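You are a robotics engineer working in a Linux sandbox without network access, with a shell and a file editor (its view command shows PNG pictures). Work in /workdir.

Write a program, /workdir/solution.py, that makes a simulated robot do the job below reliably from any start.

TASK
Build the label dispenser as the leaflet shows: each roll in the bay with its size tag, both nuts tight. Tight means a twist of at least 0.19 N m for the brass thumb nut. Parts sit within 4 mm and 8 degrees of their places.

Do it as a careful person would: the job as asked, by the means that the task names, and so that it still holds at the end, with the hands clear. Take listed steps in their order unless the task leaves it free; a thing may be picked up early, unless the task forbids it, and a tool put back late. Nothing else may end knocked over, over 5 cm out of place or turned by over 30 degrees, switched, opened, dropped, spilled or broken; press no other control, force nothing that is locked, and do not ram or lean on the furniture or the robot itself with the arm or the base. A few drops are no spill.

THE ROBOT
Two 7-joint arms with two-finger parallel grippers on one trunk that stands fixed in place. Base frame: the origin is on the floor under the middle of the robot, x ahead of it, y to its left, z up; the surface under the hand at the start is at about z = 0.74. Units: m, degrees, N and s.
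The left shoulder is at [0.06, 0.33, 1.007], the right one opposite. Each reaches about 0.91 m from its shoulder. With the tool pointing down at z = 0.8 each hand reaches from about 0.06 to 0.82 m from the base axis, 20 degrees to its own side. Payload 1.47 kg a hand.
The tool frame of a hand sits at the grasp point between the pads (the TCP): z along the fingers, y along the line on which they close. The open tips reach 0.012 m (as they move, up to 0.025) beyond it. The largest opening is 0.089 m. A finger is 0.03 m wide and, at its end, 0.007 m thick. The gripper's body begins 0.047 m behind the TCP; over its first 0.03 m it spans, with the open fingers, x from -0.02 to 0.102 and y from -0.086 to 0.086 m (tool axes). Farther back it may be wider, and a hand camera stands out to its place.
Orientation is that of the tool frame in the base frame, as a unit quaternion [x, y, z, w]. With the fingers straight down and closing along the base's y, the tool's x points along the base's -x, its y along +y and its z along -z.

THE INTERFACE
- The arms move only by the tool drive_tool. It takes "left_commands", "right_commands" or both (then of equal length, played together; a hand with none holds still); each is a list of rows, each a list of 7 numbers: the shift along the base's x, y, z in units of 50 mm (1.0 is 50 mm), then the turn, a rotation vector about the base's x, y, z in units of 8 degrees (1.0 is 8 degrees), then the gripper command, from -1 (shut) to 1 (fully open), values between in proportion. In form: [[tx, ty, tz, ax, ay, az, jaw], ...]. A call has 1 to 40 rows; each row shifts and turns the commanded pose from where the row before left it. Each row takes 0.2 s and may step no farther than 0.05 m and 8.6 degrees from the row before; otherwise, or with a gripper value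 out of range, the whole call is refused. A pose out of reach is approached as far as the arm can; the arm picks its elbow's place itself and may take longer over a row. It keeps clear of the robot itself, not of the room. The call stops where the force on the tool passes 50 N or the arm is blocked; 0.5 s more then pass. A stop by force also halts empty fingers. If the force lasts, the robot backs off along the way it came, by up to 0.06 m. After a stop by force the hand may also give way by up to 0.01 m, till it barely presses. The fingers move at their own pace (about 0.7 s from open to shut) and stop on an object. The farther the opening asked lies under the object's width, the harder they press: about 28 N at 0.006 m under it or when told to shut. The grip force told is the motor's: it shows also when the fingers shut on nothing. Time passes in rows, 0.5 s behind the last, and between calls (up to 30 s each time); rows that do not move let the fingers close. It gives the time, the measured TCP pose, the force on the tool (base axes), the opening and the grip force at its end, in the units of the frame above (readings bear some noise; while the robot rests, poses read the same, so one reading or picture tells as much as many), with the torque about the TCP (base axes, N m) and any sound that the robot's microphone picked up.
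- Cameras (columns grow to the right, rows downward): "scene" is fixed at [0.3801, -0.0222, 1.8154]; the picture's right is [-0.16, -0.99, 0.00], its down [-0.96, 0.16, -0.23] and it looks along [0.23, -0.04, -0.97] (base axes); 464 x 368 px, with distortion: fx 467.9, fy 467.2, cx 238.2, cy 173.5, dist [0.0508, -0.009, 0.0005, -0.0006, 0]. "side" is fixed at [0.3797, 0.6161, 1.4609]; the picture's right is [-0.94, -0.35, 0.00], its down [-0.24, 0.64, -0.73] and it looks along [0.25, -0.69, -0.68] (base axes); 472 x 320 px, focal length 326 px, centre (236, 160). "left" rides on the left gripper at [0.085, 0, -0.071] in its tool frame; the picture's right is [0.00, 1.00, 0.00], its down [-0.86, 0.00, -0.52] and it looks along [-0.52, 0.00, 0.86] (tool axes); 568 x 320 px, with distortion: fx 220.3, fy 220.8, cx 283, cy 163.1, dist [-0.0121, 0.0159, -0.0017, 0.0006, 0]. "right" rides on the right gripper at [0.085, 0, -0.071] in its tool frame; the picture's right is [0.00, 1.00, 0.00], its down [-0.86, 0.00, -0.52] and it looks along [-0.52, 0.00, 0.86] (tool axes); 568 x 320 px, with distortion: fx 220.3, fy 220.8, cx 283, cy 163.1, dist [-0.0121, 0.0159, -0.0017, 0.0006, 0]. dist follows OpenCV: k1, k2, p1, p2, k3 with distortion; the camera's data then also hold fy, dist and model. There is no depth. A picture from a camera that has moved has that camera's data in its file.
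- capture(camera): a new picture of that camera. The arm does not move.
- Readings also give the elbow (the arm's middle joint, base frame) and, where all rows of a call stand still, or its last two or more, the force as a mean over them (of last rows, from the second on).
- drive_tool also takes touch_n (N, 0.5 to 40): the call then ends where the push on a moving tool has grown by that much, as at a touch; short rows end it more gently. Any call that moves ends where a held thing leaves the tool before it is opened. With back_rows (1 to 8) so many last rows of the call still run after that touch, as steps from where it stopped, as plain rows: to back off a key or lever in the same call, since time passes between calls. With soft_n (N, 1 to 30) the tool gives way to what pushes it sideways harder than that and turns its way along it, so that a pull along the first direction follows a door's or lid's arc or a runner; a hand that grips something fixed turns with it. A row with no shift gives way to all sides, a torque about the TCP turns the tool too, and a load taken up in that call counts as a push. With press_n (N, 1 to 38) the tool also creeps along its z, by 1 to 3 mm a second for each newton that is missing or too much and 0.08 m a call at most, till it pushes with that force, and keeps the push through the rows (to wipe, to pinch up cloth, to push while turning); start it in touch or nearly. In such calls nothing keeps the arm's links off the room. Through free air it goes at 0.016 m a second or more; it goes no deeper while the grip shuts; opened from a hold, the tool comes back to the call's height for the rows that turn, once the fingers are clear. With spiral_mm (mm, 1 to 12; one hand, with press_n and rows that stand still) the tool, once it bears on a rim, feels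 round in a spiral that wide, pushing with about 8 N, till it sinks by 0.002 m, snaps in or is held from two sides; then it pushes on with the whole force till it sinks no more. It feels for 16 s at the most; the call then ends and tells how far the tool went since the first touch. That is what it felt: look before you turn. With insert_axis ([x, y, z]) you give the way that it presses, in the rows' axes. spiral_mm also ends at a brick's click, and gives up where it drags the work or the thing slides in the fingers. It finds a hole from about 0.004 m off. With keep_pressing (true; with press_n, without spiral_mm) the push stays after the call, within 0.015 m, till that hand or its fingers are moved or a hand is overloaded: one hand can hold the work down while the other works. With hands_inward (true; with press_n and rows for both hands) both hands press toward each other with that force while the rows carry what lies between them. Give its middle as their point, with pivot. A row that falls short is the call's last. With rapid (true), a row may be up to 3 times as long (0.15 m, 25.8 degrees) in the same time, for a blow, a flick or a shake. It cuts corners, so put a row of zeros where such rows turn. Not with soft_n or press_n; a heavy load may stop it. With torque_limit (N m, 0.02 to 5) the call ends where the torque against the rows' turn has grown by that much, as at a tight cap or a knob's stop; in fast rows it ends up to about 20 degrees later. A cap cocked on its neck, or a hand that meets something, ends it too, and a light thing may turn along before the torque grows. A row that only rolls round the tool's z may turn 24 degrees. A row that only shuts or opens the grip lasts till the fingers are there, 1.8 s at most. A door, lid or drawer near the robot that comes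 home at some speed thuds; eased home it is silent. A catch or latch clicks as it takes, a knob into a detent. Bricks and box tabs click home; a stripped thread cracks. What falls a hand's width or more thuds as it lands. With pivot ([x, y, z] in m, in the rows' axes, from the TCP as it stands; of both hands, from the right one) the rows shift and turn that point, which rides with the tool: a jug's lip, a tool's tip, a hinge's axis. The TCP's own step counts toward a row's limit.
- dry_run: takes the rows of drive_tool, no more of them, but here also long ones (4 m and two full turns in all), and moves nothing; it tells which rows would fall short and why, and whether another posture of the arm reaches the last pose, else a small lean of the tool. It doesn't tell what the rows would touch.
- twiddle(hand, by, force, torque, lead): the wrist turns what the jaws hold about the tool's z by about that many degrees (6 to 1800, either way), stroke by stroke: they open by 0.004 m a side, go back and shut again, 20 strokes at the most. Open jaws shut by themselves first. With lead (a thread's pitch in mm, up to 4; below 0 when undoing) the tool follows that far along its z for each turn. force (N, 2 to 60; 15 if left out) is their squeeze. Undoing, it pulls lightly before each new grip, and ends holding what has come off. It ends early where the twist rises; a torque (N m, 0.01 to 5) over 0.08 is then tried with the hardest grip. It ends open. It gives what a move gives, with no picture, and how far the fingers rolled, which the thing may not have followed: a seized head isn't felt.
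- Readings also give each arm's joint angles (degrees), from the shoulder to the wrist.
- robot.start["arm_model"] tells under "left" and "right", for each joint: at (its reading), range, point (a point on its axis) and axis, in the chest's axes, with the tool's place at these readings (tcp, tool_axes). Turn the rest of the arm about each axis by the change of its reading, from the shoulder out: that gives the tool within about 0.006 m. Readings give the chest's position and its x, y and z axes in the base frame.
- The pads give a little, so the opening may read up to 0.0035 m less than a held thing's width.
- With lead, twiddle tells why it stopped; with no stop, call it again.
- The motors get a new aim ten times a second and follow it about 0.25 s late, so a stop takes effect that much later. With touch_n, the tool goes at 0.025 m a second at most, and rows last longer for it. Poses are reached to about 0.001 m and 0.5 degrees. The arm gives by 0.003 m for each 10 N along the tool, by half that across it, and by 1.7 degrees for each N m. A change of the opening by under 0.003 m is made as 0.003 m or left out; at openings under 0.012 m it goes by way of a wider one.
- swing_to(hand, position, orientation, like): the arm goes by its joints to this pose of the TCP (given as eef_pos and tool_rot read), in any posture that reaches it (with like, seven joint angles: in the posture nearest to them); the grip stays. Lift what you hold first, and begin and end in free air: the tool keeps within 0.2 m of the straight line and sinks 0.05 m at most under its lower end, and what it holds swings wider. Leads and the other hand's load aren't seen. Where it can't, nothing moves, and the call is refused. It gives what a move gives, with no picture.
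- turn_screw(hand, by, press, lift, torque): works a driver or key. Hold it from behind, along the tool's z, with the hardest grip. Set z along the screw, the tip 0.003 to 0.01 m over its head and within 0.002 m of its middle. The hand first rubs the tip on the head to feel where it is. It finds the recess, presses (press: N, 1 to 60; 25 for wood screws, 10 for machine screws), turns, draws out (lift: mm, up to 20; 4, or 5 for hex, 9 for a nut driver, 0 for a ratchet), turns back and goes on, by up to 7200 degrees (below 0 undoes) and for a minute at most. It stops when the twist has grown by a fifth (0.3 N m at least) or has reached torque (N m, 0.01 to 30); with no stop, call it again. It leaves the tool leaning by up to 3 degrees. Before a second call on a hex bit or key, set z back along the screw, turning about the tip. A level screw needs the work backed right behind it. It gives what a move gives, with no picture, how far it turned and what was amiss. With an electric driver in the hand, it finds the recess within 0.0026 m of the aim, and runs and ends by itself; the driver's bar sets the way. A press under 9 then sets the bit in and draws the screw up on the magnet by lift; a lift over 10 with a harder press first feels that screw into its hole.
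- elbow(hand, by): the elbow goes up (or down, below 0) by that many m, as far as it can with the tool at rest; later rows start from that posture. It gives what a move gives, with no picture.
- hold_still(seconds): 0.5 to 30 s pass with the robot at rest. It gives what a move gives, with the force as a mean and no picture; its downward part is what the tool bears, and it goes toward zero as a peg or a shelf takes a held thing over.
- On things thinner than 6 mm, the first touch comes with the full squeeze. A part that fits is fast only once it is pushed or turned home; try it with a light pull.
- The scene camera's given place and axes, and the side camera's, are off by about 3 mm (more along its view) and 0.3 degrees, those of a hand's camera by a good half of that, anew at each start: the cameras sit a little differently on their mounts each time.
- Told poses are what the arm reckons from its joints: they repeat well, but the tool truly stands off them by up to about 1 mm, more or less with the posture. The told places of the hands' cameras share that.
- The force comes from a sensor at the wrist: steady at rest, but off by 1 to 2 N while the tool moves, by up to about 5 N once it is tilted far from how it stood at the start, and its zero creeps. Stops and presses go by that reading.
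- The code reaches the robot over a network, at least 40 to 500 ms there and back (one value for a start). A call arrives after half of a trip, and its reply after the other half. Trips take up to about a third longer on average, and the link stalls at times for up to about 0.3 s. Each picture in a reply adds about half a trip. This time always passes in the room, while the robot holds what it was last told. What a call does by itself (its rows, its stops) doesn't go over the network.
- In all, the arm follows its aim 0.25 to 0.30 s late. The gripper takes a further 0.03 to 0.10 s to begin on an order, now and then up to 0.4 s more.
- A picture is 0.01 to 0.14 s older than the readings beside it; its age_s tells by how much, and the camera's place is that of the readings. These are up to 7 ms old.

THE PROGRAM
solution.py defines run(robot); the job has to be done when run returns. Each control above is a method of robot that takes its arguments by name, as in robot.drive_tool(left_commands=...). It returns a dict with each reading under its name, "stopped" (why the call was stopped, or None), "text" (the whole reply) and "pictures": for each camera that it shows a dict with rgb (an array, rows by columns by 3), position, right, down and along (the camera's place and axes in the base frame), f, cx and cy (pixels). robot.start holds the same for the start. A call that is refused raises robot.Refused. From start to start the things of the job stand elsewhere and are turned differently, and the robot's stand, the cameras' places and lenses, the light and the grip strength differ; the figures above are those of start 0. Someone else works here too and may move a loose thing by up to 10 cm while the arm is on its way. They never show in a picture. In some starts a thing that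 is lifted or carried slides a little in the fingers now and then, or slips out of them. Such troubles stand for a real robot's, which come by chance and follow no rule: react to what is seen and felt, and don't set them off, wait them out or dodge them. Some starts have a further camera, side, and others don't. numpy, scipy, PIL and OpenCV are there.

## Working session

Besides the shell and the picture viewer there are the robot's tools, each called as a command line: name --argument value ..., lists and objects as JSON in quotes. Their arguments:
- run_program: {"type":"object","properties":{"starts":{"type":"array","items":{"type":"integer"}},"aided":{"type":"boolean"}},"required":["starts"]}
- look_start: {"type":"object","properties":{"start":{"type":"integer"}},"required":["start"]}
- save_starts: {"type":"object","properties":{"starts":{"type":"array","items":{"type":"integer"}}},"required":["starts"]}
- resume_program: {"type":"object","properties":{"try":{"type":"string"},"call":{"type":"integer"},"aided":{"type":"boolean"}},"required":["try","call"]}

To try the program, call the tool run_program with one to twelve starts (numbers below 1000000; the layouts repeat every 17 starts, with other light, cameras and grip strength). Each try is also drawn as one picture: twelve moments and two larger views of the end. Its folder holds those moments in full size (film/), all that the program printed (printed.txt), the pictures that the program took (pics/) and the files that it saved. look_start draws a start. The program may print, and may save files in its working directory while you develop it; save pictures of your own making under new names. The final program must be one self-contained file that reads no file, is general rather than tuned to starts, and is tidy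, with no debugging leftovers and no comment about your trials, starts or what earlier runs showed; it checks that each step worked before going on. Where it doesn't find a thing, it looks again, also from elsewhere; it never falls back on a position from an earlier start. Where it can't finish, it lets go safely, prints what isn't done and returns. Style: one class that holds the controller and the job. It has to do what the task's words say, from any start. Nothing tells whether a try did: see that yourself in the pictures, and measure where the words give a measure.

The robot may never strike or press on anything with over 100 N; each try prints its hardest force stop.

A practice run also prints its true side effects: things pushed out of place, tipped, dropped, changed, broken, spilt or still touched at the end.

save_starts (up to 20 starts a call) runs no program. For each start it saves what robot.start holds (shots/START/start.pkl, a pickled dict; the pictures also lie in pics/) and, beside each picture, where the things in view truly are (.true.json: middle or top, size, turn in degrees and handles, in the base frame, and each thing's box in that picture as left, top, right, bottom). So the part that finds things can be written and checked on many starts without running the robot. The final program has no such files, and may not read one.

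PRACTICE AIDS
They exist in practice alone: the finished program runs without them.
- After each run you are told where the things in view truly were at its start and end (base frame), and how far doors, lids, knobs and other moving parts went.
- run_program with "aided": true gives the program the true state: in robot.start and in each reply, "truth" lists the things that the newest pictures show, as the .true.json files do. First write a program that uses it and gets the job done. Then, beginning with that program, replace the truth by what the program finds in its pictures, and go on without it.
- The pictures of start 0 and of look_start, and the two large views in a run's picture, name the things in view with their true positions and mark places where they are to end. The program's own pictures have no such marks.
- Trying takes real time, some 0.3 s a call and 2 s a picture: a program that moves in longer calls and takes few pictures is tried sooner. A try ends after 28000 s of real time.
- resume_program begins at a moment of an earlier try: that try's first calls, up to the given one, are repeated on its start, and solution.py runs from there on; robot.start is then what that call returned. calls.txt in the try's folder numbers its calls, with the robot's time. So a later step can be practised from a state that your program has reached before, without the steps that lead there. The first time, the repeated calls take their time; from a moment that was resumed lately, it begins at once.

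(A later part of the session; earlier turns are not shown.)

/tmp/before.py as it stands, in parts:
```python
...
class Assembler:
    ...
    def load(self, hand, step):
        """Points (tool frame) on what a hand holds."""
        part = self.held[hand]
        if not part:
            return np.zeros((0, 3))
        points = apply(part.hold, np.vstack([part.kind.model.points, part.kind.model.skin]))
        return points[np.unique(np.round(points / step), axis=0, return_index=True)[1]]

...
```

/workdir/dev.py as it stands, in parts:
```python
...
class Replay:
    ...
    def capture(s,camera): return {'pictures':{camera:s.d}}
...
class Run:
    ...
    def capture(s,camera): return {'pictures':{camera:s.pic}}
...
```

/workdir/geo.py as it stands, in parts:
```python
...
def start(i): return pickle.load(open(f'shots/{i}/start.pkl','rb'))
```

```bash
cd /workdir && cat > t79.py <<'E'
import cv2,glob,sys,json,numpy as np
run,lo,hi=sys.argv[1],int(sys.argv[2]),int(sys.argv[3]); ims=[]
for f in sorted(glob.glob('runs/%s/pics/*.png'%run),key=lambda f:int(f.split('/')[-1].split('_')[0])):
    n=int(f.split('/')[-1].split('_')[0])
    if lo<=n<=hi:
        im=np.ascontiguousarray(cv2.imread(f)[::-1,::-1]); d=json.load(open(f[:-3]+'json'))
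        cv2.putText(im,f.split('/')[-1][:-4]+' '+str(np.round(d['position'],3)),(5,15),0,.5,(0,255,0),1); ims.append(im)
while len(ims)%3: ims.append(ims[0]*0)
cv2.imwrite('v/a.png',np.vstack([np.hstack(ims[i:i+3]) for i in range(0,len(ims),3)]))
E
python t79.py 027_start196 524 580
```

```text
(no output)
```

View /workdir/v/a.png

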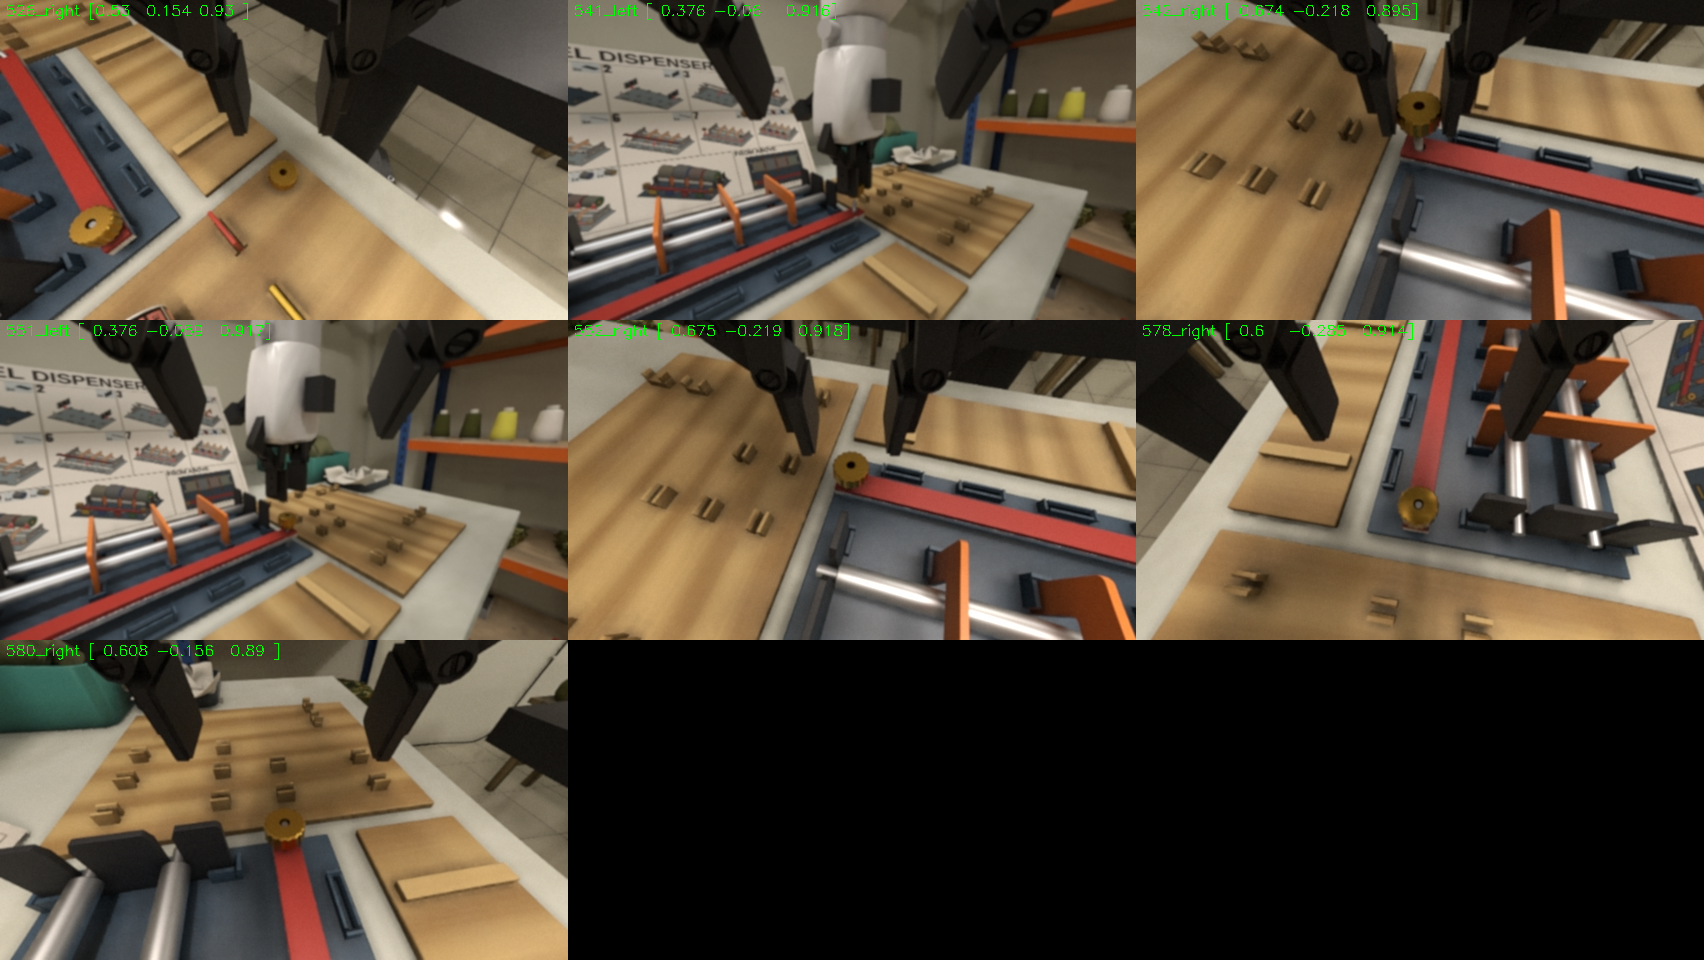

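```bash
cd /workdir && python t79.py 027_start196 582 645
```

```text
(no output)
```

View /workdir/v/a.png

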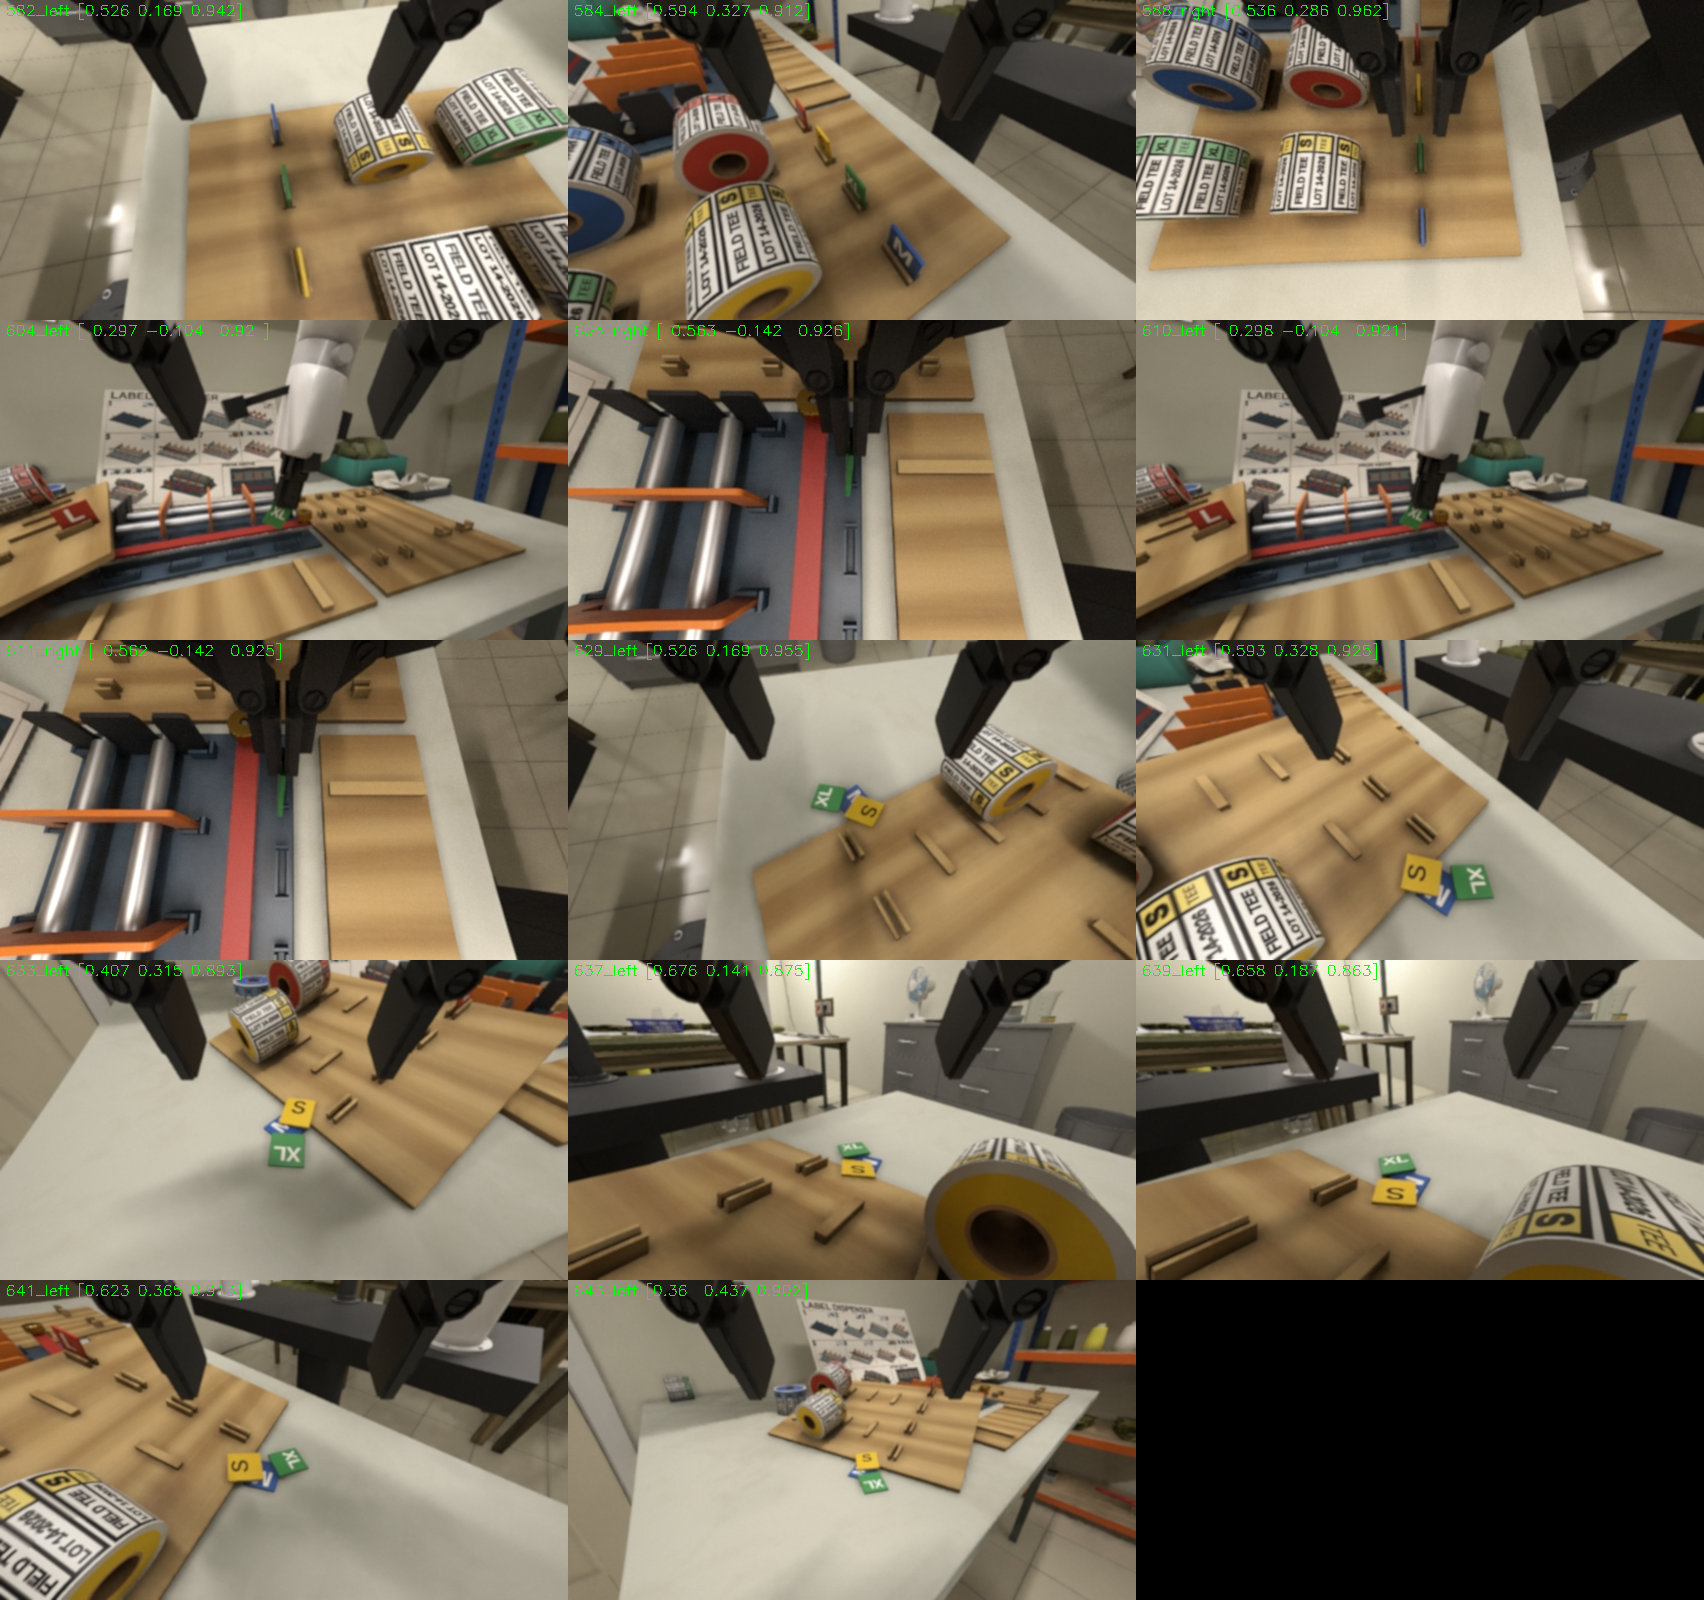

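```bash
cd /workdir && cat runs/027_start196/pics/588_right.json; echo; cat > solution.py <<'E'
import numpy as np
from scipy.spatial.transform import Rotation
np.set_printoptions(suppress=True,precision=1,linewidth=200)
def show(n,r):
    R=Rotation.from_quat(r['right_tool_rot']).as_matrix()
    print(n,np.array(r['right_eef_pos'])*1000,'y',R[:,1]*57.3,'z',R[:,2]*57.3,'F',r['right_wrist_force'],'T',r['right_torque'],'w',r['right_opening'],r.get('stopped'))
def run(robot):
    show('start',robot.start); print(robot.start['right_joint angles'])
    show('still',robot.hold_still(seconds=.5)); robot.capture(camera='right')
    show('shut',robot.drive_tool(right_commands=[[0,0,0,0,0,0,-1]]))
    show('still',robot.hold_still(seconds=.5)); robot.capture(camera='right')
    show('rise',robot.drive_tool(right_commands=[[0,0,.03/7/.05,0,0,0,-1]]*7,touch_n=14))
    show('still',robot.hold_still(seconds=.5)); robot.capture(camera='right'); robot.capture(camera='scene')
    show('down',robot.drive_tool(right_commands=[[0,0,-.03/15/.05,0,0,0,-1]]*15))
    show('open',robot.drive_tool(right_commands=[[0,0,0,0,0,0,-.66]]*3)); robot.capture(camera='right')
E
```

```text
{"position": [0.5363, 0.2864, 0.9622], "right": [0.9997, -0.0257, 0.0001], "down": [-0.0246, -0.9598, 0.2794], "along": [-0.007, -0.2793, -0.9602], "f": 220.3, "cx": 283.0, "cy": 163.1, "fy": 220.8, "dist": [-0.0121, 0.0159, -0.0017, 0.0006, 0], "model": "radial", "age_s": 0.029}
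```

resume_program --try "027_start196" --call 541

```text
start 196: the program ran to its end; ended at 1169 s after 12 calls; force stops 0; side effects: none; picture: runs/028_start196/film.png
truly, at the start (base frame, m): dispenser base middle [0.65, -0.1, 0.762], turned -90.0 degrees; notched cheek middle [0.535, -0.3, 0.775], turned -90.0 degrees; notched cheek middle [0.535, -0.345, 0.775], turned -90.0 degrees; roll divider middle [0.685, -0.3, 0.775], turned -90.0 degrees; roll divider middle [0.685, -0.345, 0.775], turned -90.0 degrees; roll divider middle [0.685, -0.39, 0.775], turned -90.0 degrees; bed roller middle [0.61, -0.445, 0.764], turned 0.0 degrees; bed roller middle [0.61, -0.495, 0.764], turned 0.0 degrees; small size roll middle [0.62, 0.25, 0.78], turned -90.0 degrees; small size tag middle [0.535, 0.163, 0.764], turned -90.0 degrees; medium size roll middle [0.725, 0.14, 0.786], turned -90.0 degrees; medium size tag middle [0.535, 0.291, 0.764], turned -90.0 degrees; large size roll middle [0.62, 0.14, 0.784], turned -90.0 degrees; large size tag middle [0.535, 0.099, 0.764], turned -90.0 degrees; extra large size roll middle [0.725, 0.25, 0.782], turned -90.0 degrees; extra large size tag middle [0.535, 0.227, 0.764], turned -90.0 degrees
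truly, at the end (base frame, m): dispenser base middle [0.65, -0.1, 0.762], turned -90.0 degrees; notched cheek middle [0.683, -0.234, 0.775], turned -90.0 degrees; notched cheek middle [0.683, 0.035, 0.775], turned -90.0 degrees; roll divider middle [0.683, -0.033, 0.775], turned -90.0 degrees; roll divider middle [0.683, -0.1, 0.775], turned -90.0 degrees; roll divider middle [0.683, -0.167, 0.775], turned -90.0 degrees; bed roller middle [0.707, -0.099, 0.77], turned 90.0 degrees; bed roller middle [0.659, -0.1, 0.77], turned 90.0 degrees; small size roll middle [0.618, 0.249, 0.78], turned -91.0 degrees; small size tag middle [0.533, 0.164, 0.764], turned -91.0 degrees; medium size roll middle [0.721, 0.137, 0.786], turned -91.0 degrees; medium size tag middle [0.536, 0.293, 0.764], turned -91.0 degrees; large size roll middle [0.616, 0.139, 0.784], turned -91.0 degrees; large size tag middle [0.532, 0.1, 0.764], turned -91.0 degrees; extra large size roll middle [0.725, 0.247, 0.782], turned -91.0 degrees; extra large size tag middle [0.535, 0.228, 0.764], turned -91.0 degrees
start [535.2 223.1 791.1] y [57.3 -1.3 -0.2] z [  0.2  14.5 -55.4] F [-2.3, -0.3, 1.0] T [-0.08, -0.08, 0.21] w 0.0032 None
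[45.9, 56.7, 1.8, 63.8, 11.1, 49.3, -48.5]
still [535.2 223.1 791.1] y [57.3 -1.4 -0.3] z [  0.1  14.5 -55.4] F [-2.9, 0.5, 0.9] T [-0.13, -0.06, 0.22] w 0.0032 None
shut [535.3 223.1 791.1] y [57.3 -1.4 -0.3] z [  0.1  14.5 -55.4] F [-3.0, 0.3, 1.1] T [-0.1, -0.04, 0.23] w 0.0032 None
still [535.3 223.1 791.1] y [57.3 -1.4 -0.3] z [  0.1  14.5 -55.4] F [-3.1, 0.3, 0.9] T [-0.07, -0.04, 0.23] w 0.0032 None
rise [535.3 223.  821.4] y [57.3 -1.4 -0.3] z [  0.1  14.5 -55.4] F [-0.1, 0.9, -4.6] T [-0.04, -0.09, 0.23] w 0.0032 None
still [535.1 223.2 821.4] y [57.3 -1.8 -0.2] z [  0.2  14.6 -55.4] F [-0.4, 1.1, -4.6] T [-0.06, -0.09, 0.3] w 0.0032 None
down [534.7 223.2 791.7] y [57.3 -1.8 -0.2] z [  0.2  14.6 -55.4] F [-3.0, 0.4, 1.6] T [-0.04, 0.0, 0.02] w 0.0032 None
open [535.6 223.  791.5] y [57.3 -1.8 -0.2] z [  0.2  14.6 -55.4] F [-0.8, 0.3, 0.9] T [-0.09, -0.12, -0.04] w 0.0148 None
```

```bash
cd /workdir && cat > solution.py <<'E'
import numpy as np
from scipy.spatial.transform import Rotation
np.set_printoptions(suppress=True,precision=1,linewidth=200)
def show(n,r):
    R=Rotation.from_quat(r['right_tool_rot']).as_matrix()
    print(n,np.array(r['right_eef_pos'])*1000,'y',R[:,1]*57.3,'z',R[:,2]*57.3,'F',r['right_wrist_force'],'T',r['right_torque'],'w',r['right_opening'],'t',r['time_s'],r.get('stopped') or '')
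def run(robot):
    D=lambda rows,**k: robot.drive_tool(right_commands=rows,**k)
    Z0=[0]*6
    show('soft still',D([Z0+[-1]]*5,soft_n=1))
    show('open',D([Z0+[-.66]]*3))
    for yaw,dx in ((1.5,0),(-2.5,0),(0,1.5)):
        show('turn %s %s'%(yaw,dx),D([[dx/50,0,0,0,0,yaw/8,-.66]]*1+[Z0+[-.66]]))
        show(' soft shut',D([Z0+[-1]]*8,soft_n=1))
        show(' open',D([Z0+[-.66]]*3))
    show('turn',D([[0,0,0,0,0,-1.5/8,-.66]]*1+[Z0+[-.66]]))
    show('shut',D([Z0+[-1]]))
    show('soft rise',D([[0,0,.03/15/.05,0,0,0,-1]]*15,soft_n=1))
    show('still',robot.hold_still(seconds=.5))
E
```

```text
(no output)
```

resume_program --try "027_start196" --call 541

```text
start 196: the program ran to its end; ended at 1182 s after 15 calls; force stops 0; side effects: ld tag xl is still touched; ld left does not stay where it was left; picture: runs/029_start196/film.png
truly, at the start (base frame, m): dispenser base middle [0.65, -0.1, 0.762], turned -90.0 degrees; notched cheek middle [0.535, -0.3, 0.775], turned -90.0 degrees; notched cheek middle [0.535, -0.345, 0.775], turned -90.0 degrees; roll divider middle [0.685, -0.3, 0.775], turned -90.0 degrees; roll divider middle [0.685, -0.345, 0.775], turned -90.0 degrees; roll divider middle [0.685, -0.39, 0.775], turned -90.0 degrees; bed roller middle [0.61, -0.445, 0.764], turned 0.0 degrees; bed roller middle [0.61, -0.495, 0.764], turned 0.0 degrees; small size roll middle [0.62, 0.25, 0.78], turned -90.0 degrees; small size tag middle [0.535, 0.163, 0.764], turned -90.0 degrees; medium size roll middle [0.725, 0.14, 0.786], turned -90.0 degrees; medium size tag middle [0.535, 0.291, 0.764], turned -90.0 degrees; large size roll middle [0.62, 0.14, 0.784], turned -90.0 degrees; large size tag middle [0.535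, 0.099, 0.764], turned -90.0 degrees; extra large size roll middle [0.725, 0.25, 0.782], turned -90.0 degrees; extra large size tag middle [0.535, 0.227, 0.764], turned -90.0 degrees
truly, at the end (base frame, m): dispenser base middle [0.65, -0.1, 0.762], turned -90.0 degrees; notched cheek middle [0.683, -0.234, 0.775], turned -90.0 degrees; notched cheek middle [0.683, 0.035, 0.775], turned -90.0 degrees; roll divider middle [0.683, -0.033, 0.775], turned -90.0 degrees; roll divider middle [0.683, -0.1, 0.775], turned -90.0 degrees; roll divider middle [0.683, -0.167, 0.775], turned -90.0 degrees; bed roller middle [0.707, -0.099, 0.77], turned 90.0 degrees; bed roller middle [0.659, -0.1, 0.77], turned 90.0 degrees; small size roll middle [0.629, 0.25, 0.798], turned -91.0 degrees; small size tag middle [0.538, 0.164, 0.793], turned -91.0 degrees; medium size roll middle [0.73, 0.138, 0.791], turned -91.0 degrees; medium size tag middle [0.541, 0.292, 0.793], turned -91.0 degrees; large size roll middle [0.626, 0.14, 0.802], turned -91.0 degrees; large size tag middle [0.537, 0.1, 0.793], turned -91.0 degrees; extra large size roll middle [0.732, 0.248, 0.787], turned -91.0 degrees; extra large size tag middle [0.537, 0.228, 0.794], turned -91.0 degrees
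soft still [535.1 223.1 791.1] y [57.3 -1.4 -0.1] z [  0.3  14.5 -55.4] F [-1.4, 0.2, 0.8] T [-0.07, -0.13, 0.22] w 0.0032 t 1158.8 
open [535.1 223.1 791.3] y [57.3 -1.9 -0.3] z [  0.3  14.6 -55.4] F [-0.7, 0.1, 0.6] T [-0.05, -0.1, -0.03] w 0.0148 t 1160.2 
turn 1.5 0 [535.3 223.2 791.4] y [57.3 -0.5 -0.2] z [ -0.1  14.6 -55.4] F [-0.8, 0.0, 0.9] T [-0.05, -0.11, -0.04] w 0.0148 t 1161.2 
 soft shut [535.2 223.1 791.3] y [57.3 -0.5 -0.2] z [ -0.1  14.6 -55.4] F [-1.0, 0.2, 0.8] T [-0.08, -0.11, -0.04] w 0.0032 t 1163.6 
 open [535.2 223.2 791.3] y [57.3 -0.5 -0.2] z [ -0.1  14.6 -55.4] F [-0.9, 0.2, 0.6] T [-0.08, -0.13, -0.04] w 0.0148 t 1165.0 
turn -2.5 0 [535.2 223.1 791.2] y [57.2 -2.6 -0.3] z [  0.3  14.6 -55.4] F [-0.5, 0.1, 0.8] T [-0.07, -0.08, -0.03] w 0.0148 t 1166.0 
 soft shut [535.  223.2 791.2] y [57.3 -1.1 -0.1] z [  0.2  14.6 -55.4] F [-0.6, 0.4, 0.7] T [-0.09, -0.08, 0.02] w 0.0029 t 1168.4 
 open [535.  223.2 791.2] y [57.3 -1.1 -0.1] z [  0.2  14.6 -55.4] F [-0.7, 0.2, 0.6] T [-0.07, -0.1, -0.04] w 0.0148 t 1170.2 
turn 0 1.5 [536.8 222.3 791.6] y [57.3 -1.1 -0.1] z [  0.2  14.6 -55.4] F [-1.0, 0.1, 0.7] T [-0.05, -0.14, -0.04] w 0.0148 t 1171.3 
 soft shut [536.  222.4 791.4] y [57.3 -1.1 -0.1] z [  0.2  14.5 -55.4] F [-1.1, 0.2, 0.7] T [-0.09, -0.05, -0.02] w 0.0032 t 1173.9 
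 open [536.  222.4 791.4] y [57.3 -1.1 -0.1] z [  0.2  14.5 -55.4] F [-0.9, 0.1, 0.6] T [-0.05, -0.13, -0.04] w 0.0148 t 1175.3 
turn [535.9 222.5 791.2] y [57.2 -2.6 -0.1] z [  0.6  14.7 -55.4] F [-0.7, -0.1, 0.9] T [-0.04, -0.09, -0.03] w 0.0148 t 1176.3 
shut [535.9 222.5 791.2] y [57.3 -1.9 -0. ] z [  0.5  14.7 -55.4] F [-0.2, 0.2, 0.8] T [-0.06, -0.17, 0.34] w 0.0032 t 1177.7 
soft rise [537.6 223.5 821.3] y [57.3 -1.9 -0.8] z [ -0.3  14.7 -55.4] F [0.4, 0.7, -5.2] T [0.0, -0.12, 0.27] w 0.0032 t 1181.3 
still [537.5 223.5 821.2] y [57.3 -1.9 -0.7] z [ -0.2  14.6 -55.4] F [0.3, 0.6, -4.7] T [-0.02, -0.13, 0.26] w 0.0032 t 1182.3
```

```bash
cd /workdir && ls && wc -l src/*.py && cat build.sh && cat src/j_act.py
```

```text
__pycache__
build.sh
col.pkl
dd
dev.py
dropdata.py
e1.py
ed.py
fit1.pkl
fit2.pkl
geo.py
lib0.py
mkresume.py
o1
o2
pfit.py
pics
runs
sheet.py
shots
sol_019.py
sol_final1.py
solution.py
src
src_bak020
src_bak024
src_bak026
start0
t1.py
t10.py
t11.py
t12.py
t13.py
t14.py
t2.py
t20.py
t21.py
t22.py
t23.py
t23f.py
t24.py
t25.py
t26.py
t27.py
t28.py
t29.py
t3.py
t30.py
t31.py
t32.py
t33.py
t34.py
t35.py
t36.py
t37.py
t38.py
t39.py
t4.py
t40.py
t41.py
t42.py
t43.py
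t44.py
t45.py
t46.py
t47.py
t48.py
t49.py
t5.py
t50.py
t51.py
t52.py
t53.py
t54.py
t55.py
t56.py
t57.py
t58.py
t59.py
t6.py
t60.py
t61.py
t62.py
t63.py
t64.py
t65.py
t66.py
t67.py
t68.py
t69.py
t7.py
t70.py
t71.py
t72.py
t73.py
t74.py
t75.py
t76.py
t77.py
t78.py
t79.py
t8.py
t9.py
up.py
v
x_drop.py
x_off.py
x_probe.py
x_touch.py
   215 src/a_geom.py
    52 src/b_arm.py
   187 src/c_vision.py
   213 src/d_parts.py
   263 src/e_search.py
    62 src/f_ground.py
   249 src/g_motion.py
   288 src/h_look.py
   243 src/i_plan.py
   328 src/j_act.py
   130 src/k_job.py
     4 src/x_job.py
   102 src/z_dev.py
  2336 total
#!/bin/bash
cd /workdir; if [ "$1" = final ]; then cat src/[a-y]_*.py > solution.py; else cat src/[a-z]_*.py > solution.py; fi; python -m py_compile solution.py && wc -l solution.py

    # ------------------------------------------------------------ finding a part again

    def outline(self, part):
        corners = part.kind.model.corners
        return apply(part.pose, corners[spread_out(corners, 8)])

    def close_views(self, part, count=2, earlier=()):
        """Pictures of a part from several sides."""
        hand, views = self.nearer_hand(part.pose[:3, 3]), []
        for _ in range(count):
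            views.append(self.look_at(hand, self.outline(part), .135 + .5 * part.kind.model.radius, hiding=self.shapes([part]),
                                      earlier=[view.pose[:3, 3] for view in (*earlier, *views)]))
        return views

    def fit_closely(self, part, views):
        """Fits a part near its noted pose. One that is too small to tell from afar is tried in all ways to lie."""
        kind, guesses = part.kind, [part.pose]
        if kind.round and kind.model.radius < .02:
            place = self.fit_loose(part, views, part.pose).pose[:3, 3]
            guesses += [pose(place)] + [pose(place, turn(Z, yaw) @ kind.rests[1]) for yaw in range(0, 180, 20)]
        return max((self.fit_loose(part, views, T) for T in guesses), key=lambda fit: fit.quality)

    def note_place(self, part, views):
        """Notes that a part has been seen. If it stands where its like was noted, that one is now the one to look for."""
        if part.seen is None or outline_gap(part.kind, part.pose, part.seen) > .008:
            for twin in self.neighbours(part, part.pose[:3, 3], .04):
                if twin.kind.name == part.kind.name and outline_gap(part.kind, part.pose, twin.pose) < .015:
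                    twin.pose = twin.seen = part.seen
            self.map_table(views)
        part.seen = part.pose

    def locate(self, part):
        """Looks closely at a part. If it is not where it was last seen, searches round that place and then the whole table."""
        views, near = [], None
        for attempt in range(6):
            if part.pose is not None:
                aim, close = part.pose, self.close_views(part, earlier=views[-2:])
                near = near or (np.r_[aim[:2, 3], self.table + .02], (.17, .17))
                views, fit = views[-6:] + close, self.fit_closely(part, close)
                if not beyond_doubt(fit) or part.seen is None or outline_gap(part.kind, fit.pose, part.seen) > .008:
                    found = self.search(part, close, (aim[:3, 3], (.17, .17)))
                    fit = found if found and found.quality > fit.quality - .1 * (not convincing(fit)) else fit
                    if part.kind.lettered:
                        fit = self.fit_loose(part, close, letter_up(views, fit.pose, self.shapes([part])))
                if convincing(fit):
                    part.pose = fit.pose
                    if np.linalg.norm(gap(aim, fit.pose)[:3]) > .03:
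                        continue
                    if beyond_doubt(fit) or attempt > 2:
                        self.note_place(part, close)
                        return close
            if near and attempt in (0, 1, 3):
                area, views = near, views[-6:] + self.scan([near], .27, 3, views)
            else:
                area = self.work_area()[0], (.3, .65)
                views = self.scan(self.table_areas() + [(apply(self.base.pose, .02 * Z), (.1, .15))], .24, 2, views)
            fit = self.search(part, views, area)
            part.pose = fit.pose if fit else None
        raise Setback('the %s is nowhere to be seen' % part.kind.name)

    def review(self, part, views):
        """Makes sure that the loose parts round a part are still where they were."""
        for other in self.neighbours(part, part.pose[:3, 3], .1):
            fit = self.fit_loose(other, views, other.pose)
            if fit.seen > .9 and (not convincing(fit) or np.linalg.norm(gap(other.pose, fit.pose)[:3]) > .005):
                self.locate(other)

    # ------------------------------------------------------------ taking and leaving

    def feel(self, hand, target, force=4.5):
        """Goes straight to a pose by feel. Tells how far short of it the hand has touched something."""
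        way = (target - self.tool(hand))[:3, 3]
        last = shifted(target, -.006 * unit(way))
        if np.linalg.norm(way) < .009 or not self.drive(hand, last, step=.0035, wait=0, touch_n=force):
            self.drive(hand, target, step=.0015, wait=0, touch_n=force)
        return (target - self.tool(hand))[:3, 3] @ unit(way)

    def feel_round(self, hand, target):
        """Lets a held part that bears on a rim feel for its way down. Tells how far short of a pose it ends."""
        self.drive(hand, wait=2, press_n=8, spiral_mm=3, insert_axis=[0, 0, -1])
        way = (target - self.tool(hand))[:3, 3]
        return -way[2] if np.linalg.norm(way[:2]) < (6 if self.held[hand].kind.threaded else 3.5) * MM else np.inf

    def come_down(self, hand, target):
        """Goes exactly over a pose, then down to it by feel."""
        self.glide(hand, shifted(target, (self.tool(hand) - target)[2, 3] * Z), exact=True)
        return self.feel(hand, target)

    def rise(self, hand, height):
        """Draws a hand straight up, gently at first."""
        stopped = self.drive(hand, shifted(self.tool(hand), height * Z), step=.005, wait=0, touch_n=14)
        if stopped:
            raise Setback(stopped)

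    def gripping(self, hand, width):
        return max(width - 5, 1.2) < self.opening(hand) < width + 2.5

    def check_hold(self, hand):
        part = self.held[hand]
        if not self.gripping(hand, part.width):
            raise Setback('the %s has slipped out of the fingers' % part.kind.name)

    def sight(self, part, take, views):
        """Corrects a stance by a last look from the hand that waits near the part. Gives the tool pose to go to."""
        kind, view = part.kind, self.look(take.hand)
        fit = self.fit(part, views + [view], part.pose, loose_spread(kind))
        known = self.shapes([part]) + self.fixed_shapes()
        last = judge(kind, [view], fit.pose, known)
        if last.seen > .15 and last.quality < .15 or outline_gap(kind, fit.pose, part.pose) > .012:
            raise Setback('the %s has been moved' % kind.name)
        own = [dulled(view) if kind.glossy else view]
        across = (take.pose @ take.grip)[:3, 1]
        spread = [.4 * MM, .4 * MM, .4 * MM * abs(across[2]) + 1e-6] + [1e-6] * 3
        T = refine(kind, own, fit.pose, known, spread, reaches=((1.5, 1.2, 1, .8),)).pose
        T = shifted(fit.pose, across * np.clip(across @ (T - fit.pose)[:3, 3], -2 * MM, 2 * MM))
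        take.pose = nearest_twin(kind, settled(kind, T), take.pose)
        return take.pose @ take.grip

    def clasp(self, part, take):
        """Shuts the fingers on a part, which from then on counts as held by them."""
        hand, hold = take.hand, inverse(take.grip)
        hold[[0, 2], 3] = (inverse(self.tool(hand)) @ take.pose)[[0, 2], 3]
        self.drive(hand, opening=0)
        if not self.gripping(hand, take.width):
            self.failed.append(self.tool(hand))
            self.drive(hand, opening=take.opening)
            raise Setback('the fingers miss the %s' % part.kind.name)
        self.held = {hand: part, OTHER[hand]: None}
        part.hold, part.width = hold, take.width

    def pick(self, part, take, views):
        """Takes a part. Where the fingertips must come close to what it lies on, they feel for that first."""
        hand, back = take.hand, pose(-take.back * Z)
        self.travel(hand, take.pose @ take.grip @ back, down=False)
        self.drive(hand, opening=take.opening, wait=2)
        target = self.sight(part, take, views)
        short = self.come_down(hand, target @ back)
        if take.back and short < 2.5 * MM:
            short = self.feel(hand, target)
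        if short < 2.5 * MM and headroom(self.ground(1, [part]), target[None], hand_model(take.width).fingers)[0] < 2 * MM:
            growth = max(fingertip(take.width) - fingertip(take.opening), 0) * MM
            if short < .5 * MM:
                self.feel(hand, target @ pose((growth + 2 * MM) * Z), 3)
            self.drive(hand, self.tool(hand) @ pose(-(growth + .3 * MM) * Z), step=.002)
            short = (target - self.tool(hand))[:3, 3] @ target[:3, 2]
        if short > 2.5 * MM:
            self.failed.append(target)
            raise Setback('the fingers touch something on the way to the %s' % part.kind.name)
        self.clasp(part, take)
        self.rise(hand, .03)
        self.check_hold(hand)

    def pass_over(self, move):
        """Gives a held part to the other hand, in the air."""
        part, giver, hand = move.part, move.take.hand, move.leave.hand
        twin = inverse(move.meeting[0]) @ move.meeting[1]
        take = Record(**{**vars(move.leave), 'opening': max(move.leave.width + 12, 15)})

        def tool(back):
            return part.pose @ twin @ take.grip @ pose(-back * Z)

        self.travel(giver, move.meeting[0] @ move.take.grip)
        self.check_hold(giver)
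        self.travel(hand, tool(STANDOFF))
        self.drive(hand, opening=take.opening, wait=2)
        try:
            for back in (.08, .04):
                self.glide(hand, tool(back))
                self.measure_hold(giver, HANDS)
                if not hands_clear(inverse(part.hold), part.width, twin @ take.grip, take.width, 0):
                    raise Setback('the %s has slid in the fingers' % part.kind.name)
            take.pose = part.pose @ twin
            target = self.sight(part, take, self.steady_views([giver]))
            self.glide(hand, target @ pose(-.03 * Z), exact=True)
            if self.feel(hand, target, 3) > 2.5 * MM:
                raise Setback('the fingers touch something on the way to the %s' % part.kind.name)
            self.clasp(part, take)
            self.drive(giver, opening=min(move.take.width + 12, WIDEST), wait=2)
        finally:
            empty = giver if self.held[hand] else hand
            self.drive(empty, self.tool(empty) @ pose(-.12 * Z), step=.015)
        self.check_hold(hand)

    def drag(self, part):
        """Slides a part that no hand can get at into the open, with shut fingers pressed on it."""
        hand, tool, shift, spare = self.plan_drag(part)
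        self.travel(hand, tool, down=False)
        self.drive(hand, opening=0)
        self.come_down(hand, shifted(tool, -.006 * Z))
        strokes = [(shift + spare, 16), (-spare, 6)] if spare.any() else [(shift, 16)]
        rows = [[0] * 6 + [-1]] * 4 + [[*(way / count / .05).tolist(), 0, 0, 0, -1]
                                       for way, count in strokes for _ in range(count)]
        self.note(self.robot.drive_tool(**{hand + '_commands': rows}, press_n=12 if spare.any() else 5, soft_n=10))
        self.rise(hand, .04)
        part.pose = shifted(part.pose, shift)
        self.map_table(self.locate(part))

    def watch(self, hand):
        """Takes the free hand to where it sees the side of what a hand holds, or the nearer end of a long part.

        Tells which cameras see it now."""
        part, other = self.held[hand], OTHER[hand]
        points = self.outline(part)
        towards = points[:, 1] * np.sign(self.arms[other].points[0, 1])
        hiding = self.shapes() + [(self.hand(hand).whole, self.tool(hand), 0)]
        try:
            self.turn_to(other, points[towards > towards.max() - .12], .17, hiding=hiding, facing=self.tool(hand)[:3, 1])
        except Setback:
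            return [hand]
        return HANDS

    def steady_views(self, cameras):
        """Pictures whose places are corrected by the base."""
        views = [self.look(camera) for camera in cameras]
        parts = [(p.kind.model, p.pose, 1.5 * MM) for p in self.parts if p.pose is not None]
        for view in views:
            anchor(view, self.base, parts)
        return views

    def measure_hold(self, hand, cameras):
        """Finds how a part really sits in the fingers. Tells how far that is from what was thought."""
        self.check_hold(hand)
        part, tool, views = self.held[hand], self.tool(hand), self.steady_views(cameras)
        kind, frame = part.kind, tool[:3, :3]
        known = self.shapes() + self.fixed_shapes()
        red = kind.name == 'red strip'  # by brightness alone, its ends are easily taken for the base's edge below them
        views = [dulled(view) for view in views] if kind.glossy or red else views
        rock = .2 if part.width == kind.width else 2  # a part that is held by its edges can sit askew
        spread = np.array([1.5 * MM, .7 * MM, 1.5 * MM, rock * DEG, 1.5 * DEG, .2 * DEG])

        def better(best, T, shift, swing):
            T = shaken(kind, views, T, known, [shift * MM, 0, shift * MM, 0, swing * DEG, 0], self.rng, frame)
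            fit = refine(kind, views, T, known, spread, frame)
            if kind.model.radius > .1:
                fit = refine(kind, views, slid(kind, views, fit.pose, known, 3 * shift * MM), known, spread, frame)
            return fit if fit.edges > best.edges + .04 / np.clip(fit.seen, .1, 1) and fit.colour > best.colour - .05 else best

        best = refine(kind, views, part.pose, known, spread * (1 if len(views) > 1 else .2), frame, ((2, 1.5, 1.2), (1, .8, .7)))
        for shift, swing in ((2, 2), (5, 5), (8, 14)):
            best = better(best, part.pose, shift, swing)
        if best.edges < .65 or best.colour < .5:
            wide = np.array([.02, 0, .02, 0, min(40 * DEG, .03 / kind.model.radius), 0])
            guesses = scattered(part.pose[None], wide, 4000, self.rng, frame)
            for T in best_poses(kind, views, [open_pixels(view, []) for view in views], guesses, wide / 5, self.rng, 3, frame):
                best = better(best, T, 3, 3)
        if best.edges < .35:
            return 0
        if red:
            best = refine(kind, views, slid(kind, views, best.pose, known, .012), known, spread, frame, ((1, .8, .7),))
        error = gap(part.pose, best.pose)
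        pitch = error[3:] @ frame[:, 1]
        if abs(pitch) * kind.model.radius < MM:
            error[3:] -= pitch * frame[:, 1]
        part.pose = nudged(part.pose, error)
        part.hold = inverse(tool) @ part.pose
        return np.linalg.norm(error[:3]) + np.linalg.norm(error[3:]) * kind.model.radius

    def let_go(self, hand, opening):
        part = self.held[hand]
        self.held[hand] = part.hold = None
        self.drive(hand, opening=opening, wait=2)

    def set_down(self, hand, stance):
        """Lowers a held part till it rests, and leaves it there."""
        part = self.held[hand]
        self.travel(hand, stance.pose @ inverse(part.hold), down=False)
        self.check_hold(hand)
        self.feel(hand, shifted(stance.pose, -.012 * Z) @ inverse(part.hold), 3.5)
        self.let_go(hand, stance.opening)
        self.rise(hand, .03)

    def insert(self, hand, stance):
        """Lowers a held part into its seat and leaves it there. Tells which cameras see it."""
        part, goal = self.held[hand], stance.pose

        def tool(height):
            return shifted(goal, height * Z) @ inverse(part.hold)

        hover = part.kind.entry + .005
        self.travel(hand, tool(hover), down=False)
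        self.check_hold(hand)
        if self.feel(hand, tool(hover + .004)) > 2 * MM:
            self.rise(hand, .02)
        cameras = self.watch(hand)
        for attempt in range(5):
            for _ in range(3):
                change = self.measure_hold(hand, cameras)
                model = self.hand(hand)
                if headroom(self.ground(0), tool(0)[None], np.vstack([model.fingers, model.body]))[0] < -2.5 * MM:
                    raise Setback('the %s has slid too far in the fingers' % part.kind.name)
                self.glide(hand, tool(max(hover, part.pose[2, 3] - goal[2, 3])), exact=True, step=.01)
                if change < 2 * MM:
                    break
            enough = np.clip(part.kind.entry / 2, 4 * MM, (4 + 3 * attempt) * MM)
            self.glide(hand, tool(hover), exact=True, step=.01)
            if (self.feel(hand, tool(-1.5 * MM), 8 + attempt) < enough or
                    attempt and self.feel_round(hand, tool(-1.5 * MM)) < enough):
                self.let_go(hand, stance.opening)
                self.rise(hand, .04)
                return cameras
            self.check_hold(hand)
            self.rise(hand, goal[2, 3] + hover + .006 - part.pose[2, 3])
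        self.rise(hand, .04)
        raise Setback('the %s does not go into its seat' % part.kind.name)

    def carry(self, move, views):
        """Makes a planned move. A part that won't go where it should is put back where it came from."""
        try:
            self.pick(move.part, move.take, views)
            if move.meeting:
                self.pass_over(move)
            return (self.set_down if move.aside else self.insert)(move.leave.hand, move.leave)
        except Setback:
            if self.held[move.take.hand] and self.gripping(move.take.hand, move.part.width):
                self.set_down(move.take.hand, move.take)
            raise

    def recover(self):
        """Opens the hands after a setback, low down if one still holds something, and draws them clear."""
        for hand, part in self.held.items():
            if part:
                if self.gripping(hand, part.width):
                    self.feel(hand, shifted(self.tool(hand), -.3 * Z))
                self.let_go(hand, min(max(part.width + 12, 20), WIDEST))
                part.pose = shifted(part.pose, (self.table + .025 - part.pose[2, 3]) * Z)
            if not self.in_free_air(hand, self.tool(hand)[None])[0]:
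                self.drive(hand, shifted(self.tool(hand), .05 * Z), step=.01)
```

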